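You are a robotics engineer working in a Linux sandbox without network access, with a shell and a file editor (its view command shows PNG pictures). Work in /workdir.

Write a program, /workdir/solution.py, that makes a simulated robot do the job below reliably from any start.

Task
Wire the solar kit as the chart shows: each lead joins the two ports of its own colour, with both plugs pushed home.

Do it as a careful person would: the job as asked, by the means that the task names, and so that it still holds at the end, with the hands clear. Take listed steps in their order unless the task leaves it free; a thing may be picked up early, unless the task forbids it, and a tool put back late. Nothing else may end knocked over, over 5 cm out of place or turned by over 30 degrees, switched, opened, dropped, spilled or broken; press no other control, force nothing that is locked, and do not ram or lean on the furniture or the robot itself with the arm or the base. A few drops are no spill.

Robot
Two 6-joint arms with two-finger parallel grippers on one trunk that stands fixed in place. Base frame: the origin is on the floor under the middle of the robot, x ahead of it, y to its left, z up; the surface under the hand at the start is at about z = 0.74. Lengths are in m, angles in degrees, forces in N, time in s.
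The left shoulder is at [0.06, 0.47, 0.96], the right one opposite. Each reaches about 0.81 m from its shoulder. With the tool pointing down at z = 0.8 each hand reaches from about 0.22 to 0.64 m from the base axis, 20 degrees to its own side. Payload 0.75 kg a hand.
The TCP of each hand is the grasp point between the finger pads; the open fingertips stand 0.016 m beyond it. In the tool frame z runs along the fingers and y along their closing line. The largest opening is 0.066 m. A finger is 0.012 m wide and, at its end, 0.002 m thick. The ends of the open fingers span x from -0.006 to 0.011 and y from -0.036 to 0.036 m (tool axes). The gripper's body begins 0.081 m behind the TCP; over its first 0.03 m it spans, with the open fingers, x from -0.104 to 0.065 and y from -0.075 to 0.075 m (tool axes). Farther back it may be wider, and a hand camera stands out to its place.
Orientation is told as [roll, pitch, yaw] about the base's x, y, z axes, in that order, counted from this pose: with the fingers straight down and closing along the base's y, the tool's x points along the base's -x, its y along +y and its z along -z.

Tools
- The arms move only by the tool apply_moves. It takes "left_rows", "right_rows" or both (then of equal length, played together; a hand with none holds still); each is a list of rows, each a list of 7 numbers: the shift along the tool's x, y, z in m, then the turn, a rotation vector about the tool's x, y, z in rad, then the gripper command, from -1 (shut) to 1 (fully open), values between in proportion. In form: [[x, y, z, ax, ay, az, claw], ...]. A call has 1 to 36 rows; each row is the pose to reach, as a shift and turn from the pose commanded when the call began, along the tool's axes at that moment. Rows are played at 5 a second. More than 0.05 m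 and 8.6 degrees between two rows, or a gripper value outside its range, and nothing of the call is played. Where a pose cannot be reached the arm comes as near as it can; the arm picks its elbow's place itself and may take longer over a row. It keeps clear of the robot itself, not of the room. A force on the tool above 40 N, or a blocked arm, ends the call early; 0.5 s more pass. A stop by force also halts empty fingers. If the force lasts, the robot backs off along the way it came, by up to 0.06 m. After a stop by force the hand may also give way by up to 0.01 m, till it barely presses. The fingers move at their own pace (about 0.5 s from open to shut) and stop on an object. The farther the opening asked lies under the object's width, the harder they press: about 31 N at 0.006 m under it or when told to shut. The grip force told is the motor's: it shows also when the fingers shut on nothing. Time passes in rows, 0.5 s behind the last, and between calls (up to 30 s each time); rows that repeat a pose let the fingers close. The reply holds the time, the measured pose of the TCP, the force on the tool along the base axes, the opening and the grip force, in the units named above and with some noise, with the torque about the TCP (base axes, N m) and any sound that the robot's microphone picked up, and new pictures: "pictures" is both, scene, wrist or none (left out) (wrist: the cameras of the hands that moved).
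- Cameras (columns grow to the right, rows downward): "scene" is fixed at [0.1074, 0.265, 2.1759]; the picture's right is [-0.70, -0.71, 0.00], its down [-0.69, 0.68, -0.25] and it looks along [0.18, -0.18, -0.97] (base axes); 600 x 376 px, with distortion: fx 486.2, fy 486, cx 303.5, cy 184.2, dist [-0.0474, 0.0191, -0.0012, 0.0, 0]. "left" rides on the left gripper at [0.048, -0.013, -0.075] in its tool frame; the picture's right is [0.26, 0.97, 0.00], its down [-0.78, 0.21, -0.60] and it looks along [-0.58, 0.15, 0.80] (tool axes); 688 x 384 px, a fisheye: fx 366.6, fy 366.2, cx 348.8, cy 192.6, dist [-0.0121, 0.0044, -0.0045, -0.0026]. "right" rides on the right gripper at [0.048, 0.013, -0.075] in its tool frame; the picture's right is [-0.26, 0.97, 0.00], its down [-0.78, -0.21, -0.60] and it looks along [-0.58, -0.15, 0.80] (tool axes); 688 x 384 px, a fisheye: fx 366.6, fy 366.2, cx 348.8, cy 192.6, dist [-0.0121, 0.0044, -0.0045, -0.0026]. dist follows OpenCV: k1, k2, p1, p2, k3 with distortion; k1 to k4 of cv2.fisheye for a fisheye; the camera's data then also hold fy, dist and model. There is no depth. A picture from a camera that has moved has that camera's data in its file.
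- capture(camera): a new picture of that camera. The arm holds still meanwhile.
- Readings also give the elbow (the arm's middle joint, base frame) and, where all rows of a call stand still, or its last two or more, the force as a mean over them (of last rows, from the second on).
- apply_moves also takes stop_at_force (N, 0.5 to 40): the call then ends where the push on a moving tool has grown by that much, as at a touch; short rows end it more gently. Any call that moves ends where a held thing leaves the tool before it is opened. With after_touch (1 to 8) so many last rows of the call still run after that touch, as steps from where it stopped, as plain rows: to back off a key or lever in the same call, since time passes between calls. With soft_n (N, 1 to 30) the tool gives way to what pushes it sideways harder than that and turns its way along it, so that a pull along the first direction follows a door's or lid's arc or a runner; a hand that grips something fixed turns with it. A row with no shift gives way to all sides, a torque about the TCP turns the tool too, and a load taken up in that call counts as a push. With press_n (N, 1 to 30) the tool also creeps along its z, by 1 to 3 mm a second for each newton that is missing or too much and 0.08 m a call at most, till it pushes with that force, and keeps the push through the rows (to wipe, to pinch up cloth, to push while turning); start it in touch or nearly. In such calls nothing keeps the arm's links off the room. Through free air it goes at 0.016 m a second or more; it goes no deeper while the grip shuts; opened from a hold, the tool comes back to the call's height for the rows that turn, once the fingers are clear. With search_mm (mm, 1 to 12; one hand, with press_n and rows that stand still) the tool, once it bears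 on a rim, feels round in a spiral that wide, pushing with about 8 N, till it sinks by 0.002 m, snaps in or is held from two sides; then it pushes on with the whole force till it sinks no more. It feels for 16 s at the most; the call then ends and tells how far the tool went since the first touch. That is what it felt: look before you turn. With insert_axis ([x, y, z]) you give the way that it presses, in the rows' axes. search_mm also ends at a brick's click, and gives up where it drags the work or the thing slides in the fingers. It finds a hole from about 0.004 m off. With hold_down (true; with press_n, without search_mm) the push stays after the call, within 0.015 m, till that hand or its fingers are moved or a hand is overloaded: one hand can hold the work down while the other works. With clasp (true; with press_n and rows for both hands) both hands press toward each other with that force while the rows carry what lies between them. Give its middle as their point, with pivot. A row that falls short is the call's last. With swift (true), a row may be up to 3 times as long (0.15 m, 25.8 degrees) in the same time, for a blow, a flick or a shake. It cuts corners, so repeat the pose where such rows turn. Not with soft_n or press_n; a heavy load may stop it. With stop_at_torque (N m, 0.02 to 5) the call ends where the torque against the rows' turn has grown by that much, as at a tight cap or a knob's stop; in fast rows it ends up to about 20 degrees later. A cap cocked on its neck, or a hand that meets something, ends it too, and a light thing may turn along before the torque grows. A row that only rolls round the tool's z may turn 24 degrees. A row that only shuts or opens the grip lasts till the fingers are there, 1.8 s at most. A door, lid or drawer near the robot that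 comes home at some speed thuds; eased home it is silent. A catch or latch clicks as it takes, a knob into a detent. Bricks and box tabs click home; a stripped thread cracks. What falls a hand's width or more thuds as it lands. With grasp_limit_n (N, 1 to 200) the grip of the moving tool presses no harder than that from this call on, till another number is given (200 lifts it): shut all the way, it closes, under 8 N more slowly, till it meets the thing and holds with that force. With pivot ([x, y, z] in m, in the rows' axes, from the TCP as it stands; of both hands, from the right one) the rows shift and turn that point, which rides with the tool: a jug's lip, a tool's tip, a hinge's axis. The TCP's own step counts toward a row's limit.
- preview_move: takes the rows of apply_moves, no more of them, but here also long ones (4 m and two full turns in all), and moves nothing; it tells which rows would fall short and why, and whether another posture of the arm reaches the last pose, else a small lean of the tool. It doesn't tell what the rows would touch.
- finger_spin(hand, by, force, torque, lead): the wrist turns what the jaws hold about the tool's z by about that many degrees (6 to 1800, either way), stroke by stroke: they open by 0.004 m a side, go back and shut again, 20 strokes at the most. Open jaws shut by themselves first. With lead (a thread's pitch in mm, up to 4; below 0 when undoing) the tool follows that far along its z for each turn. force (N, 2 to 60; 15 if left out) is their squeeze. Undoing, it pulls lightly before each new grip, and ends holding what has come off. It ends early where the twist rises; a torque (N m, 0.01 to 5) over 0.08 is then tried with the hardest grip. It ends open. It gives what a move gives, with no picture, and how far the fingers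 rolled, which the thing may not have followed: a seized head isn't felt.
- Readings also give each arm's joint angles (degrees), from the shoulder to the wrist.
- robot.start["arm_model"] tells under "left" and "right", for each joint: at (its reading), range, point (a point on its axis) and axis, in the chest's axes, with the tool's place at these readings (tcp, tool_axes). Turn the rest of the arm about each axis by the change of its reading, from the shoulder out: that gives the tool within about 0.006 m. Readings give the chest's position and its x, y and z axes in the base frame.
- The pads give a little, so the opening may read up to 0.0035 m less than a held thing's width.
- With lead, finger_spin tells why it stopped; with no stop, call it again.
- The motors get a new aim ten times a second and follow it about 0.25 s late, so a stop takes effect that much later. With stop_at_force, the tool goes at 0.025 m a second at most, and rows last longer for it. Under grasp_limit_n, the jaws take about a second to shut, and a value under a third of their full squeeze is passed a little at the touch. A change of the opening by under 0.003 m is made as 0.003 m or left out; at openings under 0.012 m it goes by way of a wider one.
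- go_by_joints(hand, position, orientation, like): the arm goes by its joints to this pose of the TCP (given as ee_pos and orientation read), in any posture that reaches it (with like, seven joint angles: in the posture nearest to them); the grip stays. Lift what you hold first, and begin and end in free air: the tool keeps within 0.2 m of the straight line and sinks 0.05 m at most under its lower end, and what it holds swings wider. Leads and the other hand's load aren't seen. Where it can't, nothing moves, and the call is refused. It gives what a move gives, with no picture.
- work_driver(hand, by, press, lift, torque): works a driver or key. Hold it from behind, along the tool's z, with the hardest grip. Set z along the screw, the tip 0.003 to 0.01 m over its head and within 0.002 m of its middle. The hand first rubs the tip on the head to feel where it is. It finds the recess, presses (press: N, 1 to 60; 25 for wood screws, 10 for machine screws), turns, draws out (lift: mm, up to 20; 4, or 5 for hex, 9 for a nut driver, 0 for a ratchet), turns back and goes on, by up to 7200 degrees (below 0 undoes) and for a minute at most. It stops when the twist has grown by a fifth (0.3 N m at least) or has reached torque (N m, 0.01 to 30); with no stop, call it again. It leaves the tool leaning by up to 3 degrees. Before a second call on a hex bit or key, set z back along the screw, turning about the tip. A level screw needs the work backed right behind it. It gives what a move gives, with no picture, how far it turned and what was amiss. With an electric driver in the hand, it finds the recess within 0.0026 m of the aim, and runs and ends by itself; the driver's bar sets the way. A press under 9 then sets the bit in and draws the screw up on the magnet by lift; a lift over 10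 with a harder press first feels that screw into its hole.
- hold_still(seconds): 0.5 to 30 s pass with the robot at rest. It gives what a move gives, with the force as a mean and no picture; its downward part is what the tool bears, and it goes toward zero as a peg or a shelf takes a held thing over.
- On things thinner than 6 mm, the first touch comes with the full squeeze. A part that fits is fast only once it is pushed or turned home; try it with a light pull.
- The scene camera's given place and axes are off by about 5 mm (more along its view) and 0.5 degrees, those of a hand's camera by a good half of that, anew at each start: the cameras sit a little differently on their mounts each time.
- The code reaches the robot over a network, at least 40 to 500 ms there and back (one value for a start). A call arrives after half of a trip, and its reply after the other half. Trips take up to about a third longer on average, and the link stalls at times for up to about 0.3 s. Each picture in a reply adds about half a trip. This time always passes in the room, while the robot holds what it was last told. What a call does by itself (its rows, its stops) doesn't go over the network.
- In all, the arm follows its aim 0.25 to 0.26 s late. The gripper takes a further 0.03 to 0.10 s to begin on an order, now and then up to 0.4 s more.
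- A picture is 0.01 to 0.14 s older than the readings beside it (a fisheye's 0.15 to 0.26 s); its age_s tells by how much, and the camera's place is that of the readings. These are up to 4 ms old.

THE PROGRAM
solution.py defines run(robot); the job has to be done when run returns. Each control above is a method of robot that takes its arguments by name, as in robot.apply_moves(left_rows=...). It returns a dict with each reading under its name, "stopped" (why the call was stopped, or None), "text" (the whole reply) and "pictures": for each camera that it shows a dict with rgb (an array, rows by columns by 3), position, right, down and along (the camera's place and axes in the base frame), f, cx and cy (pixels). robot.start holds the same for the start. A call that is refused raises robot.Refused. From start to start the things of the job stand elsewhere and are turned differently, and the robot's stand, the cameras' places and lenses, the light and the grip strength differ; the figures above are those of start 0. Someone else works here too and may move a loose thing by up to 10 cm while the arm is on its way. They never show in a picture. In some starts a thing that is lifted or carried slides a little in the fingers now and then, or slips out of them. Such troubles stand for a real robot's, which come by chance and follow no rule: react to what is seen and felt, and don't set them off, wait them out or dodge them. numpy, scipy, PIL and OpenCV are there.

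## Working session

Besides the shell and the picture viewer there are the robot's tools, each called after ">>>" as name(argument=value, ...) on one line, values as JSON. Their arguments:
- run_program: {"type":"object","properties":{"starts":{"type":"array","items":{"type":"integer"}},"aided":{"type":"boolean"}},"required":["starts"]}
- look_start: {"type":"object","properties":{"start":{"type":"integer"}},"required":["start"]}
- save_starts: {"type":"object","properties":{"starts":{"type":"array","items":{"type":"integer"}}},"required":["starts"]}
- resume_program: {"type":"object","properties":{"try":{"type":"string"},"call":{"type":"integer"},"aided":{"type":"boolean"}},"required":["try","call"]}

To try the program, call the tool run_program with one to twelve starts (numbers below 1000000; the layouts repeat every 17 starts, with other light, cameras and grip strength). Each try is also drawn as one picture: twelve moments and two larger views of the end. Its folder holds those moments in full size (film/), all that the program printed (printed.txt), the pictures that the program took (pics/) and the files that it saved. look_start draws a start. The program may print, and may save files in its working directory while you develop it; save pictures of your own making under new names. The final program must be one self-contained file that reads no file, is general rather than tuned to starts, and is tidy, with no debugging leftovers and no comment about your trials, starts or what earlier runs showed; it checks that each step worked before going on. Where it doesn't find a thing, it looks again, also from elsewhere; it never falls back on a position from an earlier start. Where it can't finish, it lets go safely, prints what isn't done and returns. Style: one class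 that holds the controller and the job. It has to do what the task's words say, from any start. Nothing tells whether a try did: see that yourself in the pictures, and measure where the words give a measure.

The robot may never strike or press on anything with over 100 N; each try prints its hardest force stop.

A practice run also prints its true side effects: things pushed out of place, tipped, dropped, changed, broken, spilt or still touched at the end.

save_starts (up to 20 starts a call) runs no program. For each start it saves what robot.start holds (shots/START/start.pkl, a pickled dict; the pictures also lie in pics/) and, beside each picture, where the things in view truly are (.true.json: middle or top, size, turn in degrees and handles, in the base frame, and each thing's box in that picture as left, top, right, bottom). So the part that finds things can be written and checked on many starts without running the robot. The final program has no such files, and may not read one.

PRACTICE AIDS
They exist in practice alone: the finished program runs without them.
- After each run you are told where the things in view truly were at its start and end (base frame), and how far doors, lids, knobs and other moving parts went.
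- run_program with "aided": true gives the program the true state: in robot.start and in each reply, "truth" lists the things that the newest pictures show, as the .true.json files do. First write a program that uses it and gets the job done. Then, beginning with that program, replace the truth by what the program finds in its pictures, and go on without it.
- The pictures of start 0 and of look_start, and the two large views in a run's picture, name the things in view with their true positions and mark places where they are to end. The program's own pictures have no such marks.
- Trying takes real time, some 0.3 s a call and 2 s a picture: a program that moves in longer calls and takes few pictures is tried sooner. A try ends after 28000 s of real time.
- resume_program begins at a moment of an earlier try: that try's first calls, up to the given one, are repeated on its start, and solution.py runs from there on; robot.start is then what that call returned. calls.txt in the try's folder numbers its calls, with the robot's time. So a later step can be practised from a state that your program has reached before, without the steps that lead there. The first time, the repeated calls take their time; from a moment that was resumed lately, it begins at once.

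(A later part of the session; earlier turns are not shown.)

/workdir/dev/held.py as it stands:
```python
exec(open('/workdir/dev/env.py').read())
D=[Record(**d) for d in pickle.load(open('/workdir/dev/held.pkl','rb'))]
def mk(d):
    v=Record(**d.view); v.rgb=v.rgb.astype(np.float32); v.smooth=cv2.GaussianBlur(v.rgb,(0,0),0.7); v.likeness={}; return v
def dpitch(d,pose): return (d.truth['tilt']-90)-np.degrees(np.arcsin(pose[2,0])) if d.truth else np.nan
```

```bash
cd /workdir && cat dev/newfit.py dev/heldeval.py dev/env.py dev/cal3.py dev/base2.py; ls runs
```

```text
GREY = (200, 185, 165)
OTHERS=True; FLOOR=0.12; GAIN=0.1
def likeness(rgb, colour):
    """How much of a lead's colour the pixels hold, beyond what wood, gloss or other leads could."""
    own = np.float32(COLOURS[colour])
    others = [WOOD, GREY][:1 + (colour != "white")] + [value for name, value in COLOURS.items() if name not in (colour, "white") and OTHERS]
    others = unit(np.float32(others))
    tests = own - (others @ own)[:, None] * others
    amount = (rgb @ (tests.T / (tests @ own))).min(-1)
    if colour == "white":
        amount = np.minimum(amount, rgb.sum(-1) / own.sum() - 0.12)
    return GAIN * np.log(amount.clip(0) + FLOOR)

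def squared(hold):
    """nominal lateral"""
    h = hand_pose((0, 0, 0), lean_of(hold)); h[[0, 2], 3] = hold[[0, 2], 3]; return h
def fit_held(view, colour, tool, hold):
    likely = tool @ inverse(squared(hold))
    slid = [likely @ turned(pitch=pitch, at=(x, 0, 0)) for x, pitch in product((-0.006, 0, 0.006), (-20, 0, 20))]
    return best_fit(view, colour, likely, DOUBT_HELD, slid, DOUBT_HELD)
exec(open('/workdir/dev/held.py').read()); exec(open('/workdir/dev/newfit.py').read())
D=[d for d in D if carried(inverse(d.face),d.guess[:3,3])[0]<-0.045 and lean_of(inverse(d.guess)@d.tool)>0]
def err(d,pose):
    t=d.truth
    if not t or abs((t['yaw']-heading(d.tool@FINGERS_DOWN))%180-90)>25: return np.full(5,np.nan)
    return np.r_[(t['centre']-pose[:3,3])*1000,dpitch(d,pose),(t['yaw']-heading(pose))%180-90]
def report(name,P):
    E=np.array([err(d,p.pose) for d,p in zip(D,P)]); ok=~np.isnan(E[:,0]); E=E[ok]
    tip=E[:,1:3]+25*np.radians(E[:,[4,3]])
    print(name,'n',ok.sum(),'med',np.median(E,0),'mad',1.48*np.median(np.abs(E-np.median(E,0)),0),'|dp|>3:',(np.abs(E[:,3])>3).sum(),'>6:',(np.abs(E[:,3])>6).sum(),'tipz>2:',(np.abs(tip[:,1]-0.4)>2).sum(),'score',np.percentile([p.score for p in P],[2,10,50]))
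import sys,time,glob; sys.path.insert(0,'/workdir/dev')
from lib import *
exec(''.join(open(f).read() for f in sorted(glob.glob('/workdir/src/[ab]_*.py'))))
np.set_printoptions(suppress=True,precision=2,linewidth=220)
class Fake:
    def __init__(s,i): s.start=load(i)
def raw_view(p,pose=None):
    read=np.eye(4); read[:3,:3]=Rotation.from_matrix(np.array([p['right'],p['down'],p['along']]).T).as_matrix(); read[:3,3]=p['position']
    v=Record(rgb=np.asarray(p['rgb'],np.float32),pose=read if pose is None else pose,lens=np.r_[np.flip(p['dist']),1.0],focal=np.array([p['f'],p['fy']]),middle=np.array([p['cx'],p['cy']]),likeness={})
    v.smooth=cv2.GaussianBlur(v.rgb,(0,0),0.7); v.labels=lead_pixels(v.smooth); return v
def overlay(im,view,fit,M=np.eye(3)[:2],col=(0,255,255),r=3):
    eye=carried(inverse(fit.pose),view.pose[:3,3]); pts,_=plug_outline(eye); uv=project(view,carried(fit.pose,pts))
    T=lambda p:tuple(np.round((M@np.r_[p,1])*4).astype(int))
    for p in uv: cv2.circle(im,T(p),r,col,-1,cv2.LINE_AA,2)
    cv2.circle(im,T(project(view,carried(fit.pose,(BODY[0]+PIN_LENGTH,0,0)))),10,(255,0,255),1,cv2.LINE_AA,2)
def draw(view,fit,size=300,text='',wide=0.033):
    c=project(view,fit.pose[:3,3]); span=wide/distance(fit.pose,view.pose)*view.focal[0]; k=size/2/span
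    M=np.array([[-k,0,size/2+k*c[0]],[0,-k,size/2+k*c[1]]]); im=cv2.warpAffine(view.rgb,M,(size,size),flags=cv2.INTER_CUBIC).clip(0,255).astype(np.uint8)
    overlay(im,view,fit,M); cv2.putText(im,'%s %.2f'%(text,fit.score),(4,14),0,0.45,(255,255,255),1,cv2.LINE_AA); return im
def label_image(view):
    pal=np.array(list(COLOURS.values())+[(0,0,0)],np.uint8); return np.where(np.isnan(view.labels)[...,None],60,pal[np.nan_to_num(view.labels).astype(int)]).astype(np.uint8)
class Run:
    def __init__(s,name):
        s.dir=sorted(glob.glob(f'/workdir/runs/{name}*'))[0]; s.log=pickle.load(open(s.dir+'/log.pkl','rb')); s.V={v['n']:v for v in s.log['views']}
    def pic(s,n):
        if 'pics' in s.log: p=dict(s.log['pics'][n])
        else:
            with open(s.dir+'/pics.pkl','rb') as f: f.seek(s.log['index'][n]); p=pickle.load(f)
        p['rgb']=cv2.imdecode(p['rgb'],1); return p
    def view(s,n):
        d=s.V[n]; v=raw_view(s.pic(n),d['pose']); v.__dict__.update(d); return v
    def scenes(s): return [n for n in s.log.get('pics') or s.log['index'] if n not in s.V]
    def fits(s,caller=None): return [Record(**f) for f in s.log['fits'] if caller is None or f['caller'] in caller]
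    def text(s,n): return [c[2]['text'] for c in s.log['calls'] if c[2]['n']==n][0]
def tag(im,t):
    im=np.ascontiguousarray(im).astype(np.uint8); cv2.putText(im,str(t),(4,16),0,0.55,(0,255,255),1,cv2.LINE_AA); return im
def top(view,x=(0.2,0.6),y=(-0.3,0.3),res=0.001,z=0.745):
    X,Y=np.meshgrid(np.arange(x[1],x[0],-res),np.arange(y[1],y[0],-res),indexing='ij')
    return sample(view.rgb,project(view,np.stack([X,Y,np.full_like(X,z)],-1))).clip(0,255).astype(np.uint8)
def states(R,start):
    w=SolarKitWiring(Fake(start)); out=[]
    for n,(name,k,rep) in enumerate(R.log['calls'],1):
        w.reading={**w.reading,**rep}
        if name!='apply_moves': continue
        whole=not rep['stopped'] and 'out of reach' not in rep['text']
        for hand in HANDS:
            rows=k.get(hand+'_rows')
            if not rows: continue
            w.aim[hand]=w.aim[hand]@frame(rows[-1][:3],rows[-1][3:6]) if whole else w.read_pose(hand)
            arm=w.arm[hand]; q=w.joints(hand); chain=np.array(links(arm,q)); tool=w.read_pose(hand)
            axes=np.einsum('nij,nj->ni',chain[:,:3,:3],arm.axes); pts=np.einsum('nij,nj->ni',chain[:,:3,:3],arm.points)+chain[:,:3,3]
            J=np.vstack([np.cross(axes,tool[:3,3]-pts).T,axes.T]); W=np.r_[rep[hand+'_force'],rep[hand+'_moment']]
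            out.append(Record(n=n,hand=hand,whole=whole,q=q,J=J,W=W,tau=-J.T@W,dq=np.linalg.solve(J,gap(w.aim[hand],tool)),aim=w.aim[hand],tool=tool,rows=len(rows),text=rep['text']))
    return out
from lib import *
from kin import *
X={'left':([1.11,-0.49,0.44,-0.5,-2.19,0.2],[2.7,0.4,-4.6],[-0.27,-0.11,-0.02]),'right':([-0.94,-0.4,0.03,1.06,2.64,1.32],[-2.5,-1,-1.2],[-0.26,0.11,0.12])}
st=load(3); A={h:Arm(st,h) for h in X}
def truecam(r,h):
    c=Cam(r['pictures'][h]); q=np.radians(r[h+'_joint angles'])[J]; p0,R0=A[h].fk(q)[:2]; p,R=A[h].fk(q+np.radians(X[h][0]))[:2]; E=R@R0.T
    c.p=p+E@(c.p-p0)+R@np.array(X[h][1])/1000; c.R=Rot.from_rotvec(R@np.radians(X[h][2])).as_matrix()@E@c.R; return c
if __name__=='__main__':
    L=pickle.load(open('../runs/003_start3/log.pkl','rb')); L2=pickle.load(open('../runs/002_start3/log.pkl','rb'))
    def front(c,x,y0):
        Z,Y=np.meshgrid(np.arange(1.0,0.73,-0.0006),np.arange(y0+0.2,y0-0.2,-0.0006),indexing='ij'); uv=c.proj(np.stack([np.full_like(Z,x),Y,Z],-1)).astype(np.float32)
        o=cv2.remap(c.rgb,uv[...,0],uv[...,1],cv2.INTER_CUBIC)
        for z in np.arange(0.8,1.0,0.05): r=int((1-z)/0.0006); o[r,::4]=(255,0,255); cv2.putText(o,'%.2f'%z,(2,r-2),0,0.5,(255,0,255))
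        return o
    O=[front(truecam(L2[i][1],h),0.57,y) for i,h,y in [(1,'left',0.27),(2,'left',0.25),(1,'right',-0.3),(3,'right',-0.27)]]
    L4=pickle.load(open('../runs/004_start3/log.pkl','rb'))
    save('o.png',grid(O,2))
    a=truecam(L4[-2][1],'left').ortho(0.747,(0.36,0.50),(0.1,0.42),0.00025); b=truecam(L4[-2][1],'right').ortho(0.747,(0.40,0.54),(-0.38,-0.06),0.00025)
    o=np.vstack([a[:560,:1280],b[:560,:1280]]); o[::40,::4]=(255,0,255); o[::4,::40]=(255,0,255)
    save('o2.png',o)
import numpy as np, cv2, pickle
from scipy.spatial.transform import Rotation as Rot
R0=np.diag([-1.,1,-1])
def rpy(r,p,y): return Rot.from_euler('xyz',[r,p,y],degrees=True).as_matrix()@R0
def tool(pitch,yaw=0,roll=0):
    return Rot.from_euler('z',yaw,degrees=True).as_matrix()@Rot.from_euler('x',roll,degrees=True).as_matrix()@Rot.from_euler('y',-pitch,degrees=True).as_matrix()@R0
class B:
    def __init__(s,robot):
        s.r=robot; s.last=robot.start; s.log=[]
        s.cmd={h:s.pose(h) for h in ('left','right')}; s.g={'left':1.,'right':1.}
    def pose(s,h): return np.array(s.last[h+'_ee_pos']),rpy(*s.last[h+'_orientation'])
    def note(s,tag,r):
        s.last=r; s.log.append((tag,{k:v for k,v in r.items()},{h:(c[0].copy(),c[1].copy()) for h,c in s.cmd.items()})); return r
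    def go(s,tag='',step=0.04,ang=7.,hold=0,n=None,**kw):
        T={h:kw.pop(h) for h in ('left','right') if h in kw}
        N=1
        for h,t in T.items():
            p,R=s.cmd[h]
            N=max(N,int(np.ceil(np.linalg.norm(np.array(t[0])-p)/step)),int(np.ceil(np.degrees(Rot.from_matrix(R.T@t[1]).magnitude())/ang)))
        if n: N=max(N,n)
        rows={}
        for h,t in T.items():
            p,R=s.cmd[h]; d=R.T@(np.array(t[0])-p); w=Rot.from_matrix(R.T@t[1]).as_rotvec()
            if len(t)>2: s.g[h]=t[2]
            rows[h+'_rows']=[[*map(float,d*min(1,(i+1)/N)),*map(float,w*min(1,(i+1)/N)),s.g[h]] for i in range(N+hold)]
            s.cmd[h]=(np.array(t[0],float),t[1])
        r=s.note(tag,s.r.apply_moves(**rows,**kw))
        for h in T:
            p,R=s.pose(h)
            print(tag,h,'t',r['t'],'pos',p,'err',np.round((p-s.cmd[h][0])*1000,1),'rot',np.round(np.degrees(Rot.from_matrix(R@s.cmd[h][1].T).as_rotvec()),1),'F',r[h+'_force'],'open',r[h+'_opening'],r[h+'_gripper_force'],'q',r[h+'_joint angles'],r['stopped'])
        return r
    def dump(s): pickle.dump(s.log,open('log.pkl','wb'))
J=[0,1,3,4,5,6]
def rod(a,t):
    K=np.array([[0,-a[2],a[1]],[a[2],0,-a[0]],[-a[1],a[0],0]]); return np.eye(3)+np.sin(t)*K+(1-np.cos(t))*K@K
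class Arm:
    def __init__(s,start,h):
        m=start['arm_model'][h]; s.at=np.radians(m['at'])[J]; s.rng=np.radians(m['range'])[J]
        s.pt=np.array(m['point'])[J]+start['chest position']; s.ax=np.array(m['axis'])[J]; s.ax/=np.linalg.norm(s.ax,axis=1)[:,None]
        s.tcp=np.array(m['tcp'])+start['chest position']; u,_,vt=np.linalg.svd(np.array(m['tool_axes']).T); s.R=u@vt
    def fk(s,q):
        R=np.eye(3); t=np.zeros(3); P=[];A=[]
        for a,p,d in zip(s.ax,s.pt,q-s.at):
            P.append(R@p+t); A.append(R@a); Q=rod(a,d); t=t+R@(p-Q@p); R=R@Q
        p=R@s.tcp+t; P=np.array(P);A=np.array(A)
        return p,R@s.R,np.vstack([np.cross(A,p-P).T,A.T]),P,A
    def ik(s,p,R,q):
        q=q.copy()
        for _ in range(60):
            c,C,Jm,_,_=s.fk(q); e=np.r_[p-c,Rot.from_matrix(R@C.T).as_rotvec()]
            if np.linalg.norm(e)<1e-5: break
            dq=Jm.T@np.linalg.solve(Jm@Jm.T+1e-4*np.eye(6),e); q=np.clip(q+dq/max(1,np.abs(dq).max()/0.3),s.rng[:,0],s.rng[:,1])
        return q,np.linalg.norm(e)
002_start3
003_start3
004_start3
005_start3
007_start3
008_start3
009_start3
010_start3
011_start3
012_start3
013_start11
013_start3
014_start0
014_start1
014_start2
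014_start4
014_start5
014_start6
015_start5
```

```bash
cd /workdir && cat runs/015_start5/log.txt | cut -c1-260 | head -120; cat dev/seq.py dev/scenes.py dev/lib.py; cat dev/show.sh dev/brief.sh
```

```text
Fri Jan  1 22:44:13 2027
['red(384,-119,-19)1.00/0.00', 'ora(449,-402,11)1.00/0.00', 'ora(435,-343,13)1.00/0.00', 'red(416,-75,-12)0.64/0.00', 'whi(454,33,16)1.00/0.00', 'blu(444,-230,14)1.00/0.00', 'blu(461,-288,4)0.82/0.00', 'yel(417,228,-8)0.91/0.00', 'gre(439,385,26)0.98/0.00', 'g
plugs ['pur(449,103,30)1.00/0.00', 'pur(427,159,30)1.00/0.00']
cord 57 apex [252.5  36.4 743. ] leg 207.53036456701815 course 27.070359701654382
 34    48 CARRY purple right 8.0 (-20, 180, 0, 0, np.float64(0.0)) [252.5  36.4 743. ] 110.0 0.0
refine [1.9 0.9 0. ] 110.0
 40    62 down r P[254.  34. 757.] miss[-2.1  1.8 -2.6] F[ -5. -14.  10.] op 19.4 757.0872027925285
 41    64      set_fingers r P[255.  36. 757.] miss[-3.4  0.6 -2.6] F[ -5. -13.  10.] op 2.1 
 43    67 half r P[300.  35. 903.] miss[ 1.7  1.5 14.4] F[ 0.  3. -7.] op 2.0
 45    69 up r P[ 330.   36. 1059.] miss[ 1.2  0.1 -1.7] F[-13. -16.  -8.] op 2.0
 50    76 over r P[ 422. -531. 1052.] miss[2.9 0.4 5.3] F[-9.  4. -6.] op 2.0
 54    87 laid r P[ 281. -567.  760.] miss[-1.2 -2.4  0.4] F[ 2. -2.  5.] op 2.1
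 55    89      set_fingers r P[ 281. -568.  760.] miss[-1.3 -2.3  0.5] F[-2.  2.  1.] op 25.1 
after ['pur(488,-538,17)0.98/0.00']
plugs ['whi(454,32,16)1.00/0.00']
cord 44 apex [257.  -53.2 743. ] leg 214.70308896295862 course 23.519930603216686
 62   102 CARRY white left 3.017514810670024 (0, 180, 0, 0, np.float64(17.102631376487086)) [267.5 -66.7 743. ] 140.0 0.0
refine [1.  1.1 0. ] 150.0
 67   112 down l P[270. -69. 756.] miss[-1.  -0.5 -3.1] F[-2.  6.  9.] op 19.8 756.0
 68   113      set_fingers l P[269. -70. 756.] miss[-0.4  0.4 -2.9] F[-0.  3.  9.] op 2.3 
 70   116 half l P[319. -68. 898.] miss[-0.5 -1.4 17.9] F[ 0. -0. -6.] op 2.3
 72   119 up l P[ 350.  -70. 1037.] miss[-1.5  1.3 19.4] F[ 5. -9. -1.] op 2.2
 77   122 over l P[ 435.  100. 1057.] miss[ 0.2  0.8 -1.3] F[-6.  6. -2.] op 2.3
 81   133 laid l P[287. 100. 761.] miss[-2.1  1.1 -2.4] F[-0.  0.  4.] op 2.3
 82   135      set_fingers l P[288. 101. 761.] miss[-2.5  0.3 -1.8] F[ 0. -1.  0.] op 25.3 
after ['whi(462,86,130)0.93/0.07true[-1. -5. -0.] yaw-0 tilt90']
plugs ['gre(412,438,27)1.00/0.00', 'gre(440,385,27)1.00/0.00']
cord 47 apex [252.5 301.6 743. ] leg 204.81744472074783 course 32.41954965991061
 89   143 CARRY green left -7.333333333333332 (0, 180, 0, 0, np.float64(0.0)) [252.5 301.6 743. ] 160.0 0.28888888888888886
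refine [3.2 0.1 0. ] 150.0
 94   154 down l P[256. 300. 756.] miss[-1.3  1.1 -2.8] F[-1.  1. 18.] op 20.0 756.0
 95   155      set_fingers l P[254. 296. 756.] miss[ 0.6  4.4 -2.7] F[-4.  1. 16.] op 2.4 
 97   158 half l P[302. 301. 911.] miss[2.6 0.  5.1] F[ 1. -1. -8.] op 2.4
 99   161 up l P[ 334.  301. 1052.] miss[ 1.2 -0.3  3.6] F[-4.  1. -6.] op 2.4
104   166 over l P[ 432.   -1. 1056.] miss[-0.6 -0.8 -0. ] F[-15.  15.  -9.] op 2.4
108   177 laid l P[283.  -4. 761.] miss[-1.7  1.5 -1.7] F[ 1. -1.  4.] op 2.4
109   178      set_fingers l P[283.  -3. 761.] miss[-1.5  1.4 -1.5] F[ 1. -4. -0.] op 25.4 
after ['red(420,-73,-38)1.00/0.00true[-2. -5.  0.] yaw-1 tilt90', 'whi(461,87,129)0.78/0.24true[-0. -6.  0.] yaw+1 tilt90', 'gre(480,-56,-20)1.00/0.00true[-2. -6.  0.] yaw-1 tilt90']
plugs ['yel(387,253,-39)0.97/0.41', 'yel(394,272,-50)0.98/0.25']
cord 20 apex [327.5 296.7 743. ] leg 71.45468855170337 course -28.651398854653653
118   196 CARRY yellow left 6.042738313986279 (0, 180, 0, 0, np.float64(8.746427842267957)) [335.  292.2 743. ] 140.0 0.022222222222222223
refine [-0.9  1.1  0. ] 150.0
123   205 down l P[336. 291. 756.] miss[ 0.5 -0.9 -2.8] F[-7.  6. 17.] op 19.5 756.0
124   207      set_fingers l P[332. 286. 756.] miss[ 4.2  4.3 -2.6] F[-5.  1. 21.] op 2.1 
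126   210 half l P[384. 290. 909.] miss[ 2.6 -0.   7.4] F[ 1. -1. -8.] op 2.0
128   212 up l P[ 414.  290. 1056.] miss[1.9 0.2 0.2] F[-10.   5.  -5.] op 2.0
133   215 over l P[ 441.  426. 1051.] miss[-1.8  0.7  5.2] F[ 7. -1. -0.] op 2.0
137   226 laid l P[293. 399. 760.] miss[-1.5  2.  -1.1] F[1. 0. 6.] op 2.0
138   228      set_fingers l P[293. 399. 760.] miss[-1.5  1.9 -1.1] F[-1.  1.  0.] op 25.0 
after ['yel(359,325,-48)0.95/0.00true[ 1. -2.  0.] yaw+0 tilt90', 'yel(357,406,20)0.99/0.00true[ 1. -2.  0.] yaw-2 tilt88']
143   234 CAL 50 [537.    0.  781.9] 0.60 yel390/4 red282/5 whi190/2 yel113/4 red77/3 whi41/4 ora5/2 gre-31/3 blu-67/4 pur-103/4 ora-170/2 gre-250/3 blu-332/6 pur-406/4
Fri Jan  1 22:48:21 2027 cpu 14 wired 0
exec(open('/workdir/dev/env.py').read())
R=Run(sys.argv[1]); S=R.scenes(); print(S)
a=int(sys.argv[2]); L=[tag(Cam(R.pic(n)).ortho(x=(0.15,0.58),y=(-0.68,0.62),res=0.0016),n) for n in S[a:a+12]]
save('o.png',grid(L,2))
# scenes.py RUN n1 n2 ... : ortho scene pictures nearest to these calls
exec(open('/workdir/dev/env.py').read())
R=Run(sys.argv[1]); S=R.scenes(); L=[]
for a in sys.argv[2:]:
    n=min(S,key=lambda s:abs(s-int(a))); L.append(tag(Cam(R.pic(n)).ortho(x=(0.17,0.58),y=(-0.56,0.56),res=0.0015),n))
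save('o.png',grid(L,2))
import pickle, json, numpy as np, cv2, os
def load(i): return pickle.load(open(f'/workdir/shots/{i}/start.pkl','rb'))
def loadpic(path):
    p=json.load(open(path.replace('.png','.json')))
    p['rgb']=cv2.imread(path)[...,::-1].copy()
    return p
class Cam:
    def __init__(s,p):
        s.p=np.array(p['position'],float); R=np.array([p['right'],p['down'],p['along']],float).T
        u,_,vt=np.linalg.svd(R); s.R=u@vt
        s.K=np.array([[p['f'],0,p['cx']],[0,p.get('fy',p['f']),p['cy']],[0,0,1]]); s.d=np.array(p['dist'],float); s.fish=p['model']=='fisheye'; s.rgb=p['rgb']
    def projc(s,c):
        c=np.asarray(c,float)
        if s.fish:
            r=np.hypot(c[...,0],c[...,1])+1e-12; t=np.arctan2(r,c[...,2]); t2=t*t
            k=t*(1+t2*(s.d[0]+t2*(s.d[1]+t2*(s.d[2]+t2*s.d[3]))))/r
            x,y=c[...,0]*k,c[...,1]*k
        else:
            a,b=c[...,0]/c[...,2],c[...,1]/c[...,2]; r2=a*a+b*b; k1,k2,p1,p2,k3=s.d
            k=1+r2*(k1+r2*(k2+r2*k3)); x=a*k+2*p1*a*b+p2*(r2+2*a*a); y=b*k+p1*(r2+2*b*b)+2*p2*a*b
        return np.stack([s.K[0,0]*x+s.K[0,2],s.K[1,1]*y+s.K[1,2]],-1)
    def proj(s,P): return s.projc((np.asarray(P,float)-s.p)@s.R)
    def rayc(s,uv):
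        uv=np.asarray(uv,float); sh=uv.shape[:-1]; q=uv.reshape(-1,1,2)
        if s.fish:
            x=(q[:,0,0]-s.K[0,2])/s.K[0,0]; y=(q[:,0,1]-s.K[1,2])/s.K[1,1]; rd=np.hypot(x,y)+1e-12; t=rd.copy()
            for _ in range(8):
                t2=t*t; t=rd/(1+t2*(s.d[0]+t2*(s.d[1]+t2*(s.d[2]+t2*s.d[3]))))
            v=np.stack([x/rd*np.sin(t),y/rd*np.sin(t),np.cos(t)],-1)
        else:
            n=cv2.undistortPoints(q,s.K,s.d)[:,0]; v=np.c_[n,np.ones(len(n))]; v/=np.linalg.norm(v,axis=1)[:,None]
        return v.reshape(sh+(3,))
    def ray(s,uv): return s.rayc(uv)@s.R.T
    def onz(s,uv,z):
        r=s.ray(uv); return s.p+r*((z-s.p[2])/r[...,2])[...,None]
    def ortho(s,z=0.747,x=(0.15,0.75),y=(-0.6,0.6),res=0.001):
        X,Y=np.meshgrid(np.arange(x[1],x[0],-res),np.arange(y[1],y[0],-res),indexing='ij')
        uv=s.proj(np.stack([X,Y,np.full_like(X,z)],-1)).astype(np.float32)
        return cv2.remap(s.rgb,uv[...,0],uv[...,1],cv2.INTER_CUBIC)
def save(name,img): cv2.imwrite('/workdir/dev/'+name,np.ascontiguousarray(img[...,::-1]))
def grid(L,n):
    L=list(L)
    while len(L)%n: L.append(np.zeros_like(L[0]))
    return np.vstack([np.hstack(L[i:i+n]) for i in range(0,len(L),n)])
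#!/bin/sh
# show.sh RUN FROM TO
awk -v a=$2 -v b=$3 '{n=$1+0; if ($1 ~ /^[0-9]+$/) c=n; if (c>=a && c<=b) print}' /workdir/runs/$1/log.txt | grep -v '^  File\|^    \S\|~~~' | sed -E "s/push ([0-9.]+\([^)]*\) )+([0-9.-]+\([^)]*\) F7)/push \2/; s/'stopped in row [0-9]+ \((left|right) hand\): force/STOP/g; s/'heard: //g; s/  +/ /g" | cut -c1-330
#!/bin/sh
# brief.sh RUN FROM TO : one line per step, pushes shortened
/workdir/dev/show.sh $1 ${2:-0} ${3:-9999} | grep -v "fit check\|set_fingers.*op [12][0-9].[0-9] $\|fit pick\|ADVANCE\| scan \|DRAW F-12:[^ ]*$" | sed -E 's/true\[[^]]*\] yaw[^ ]* //; s/ askew.*worth/ w/; s/ roll .*//; s/fit measure_hold [a-z]*/hold/; s/push ([^ ]*) .* (F[1-9][0-9]*:[^ ]*( 40 N .\])?) F0.*/push \1 \2/' | cut -c1-150
```

View /workdir/start0/pics/000_scene.png

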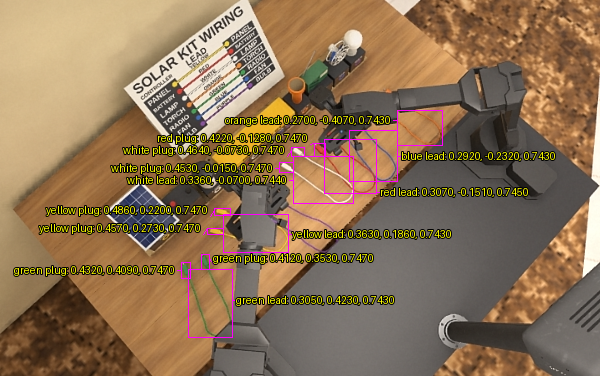

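```bash
cd /workdir/dev && python seq.py 015_start5 0 && cp o.png o2.png && python seq.py 015_start5 12
```

```text
[44, 46, 50, 52, 57, 60, 71, 73, 77, 79, 84, 87, 98, 100, 104, 106, 111, 115, 127, 129, 133, 135, 140, 143, 144]
[44, 46, 50, 52, 57, 60, 71, 73, 77, 79, 84, 87, 98, 100, 104, 106, 111, 115, 127, 129, 133, 135, 140, 143, 144]
```

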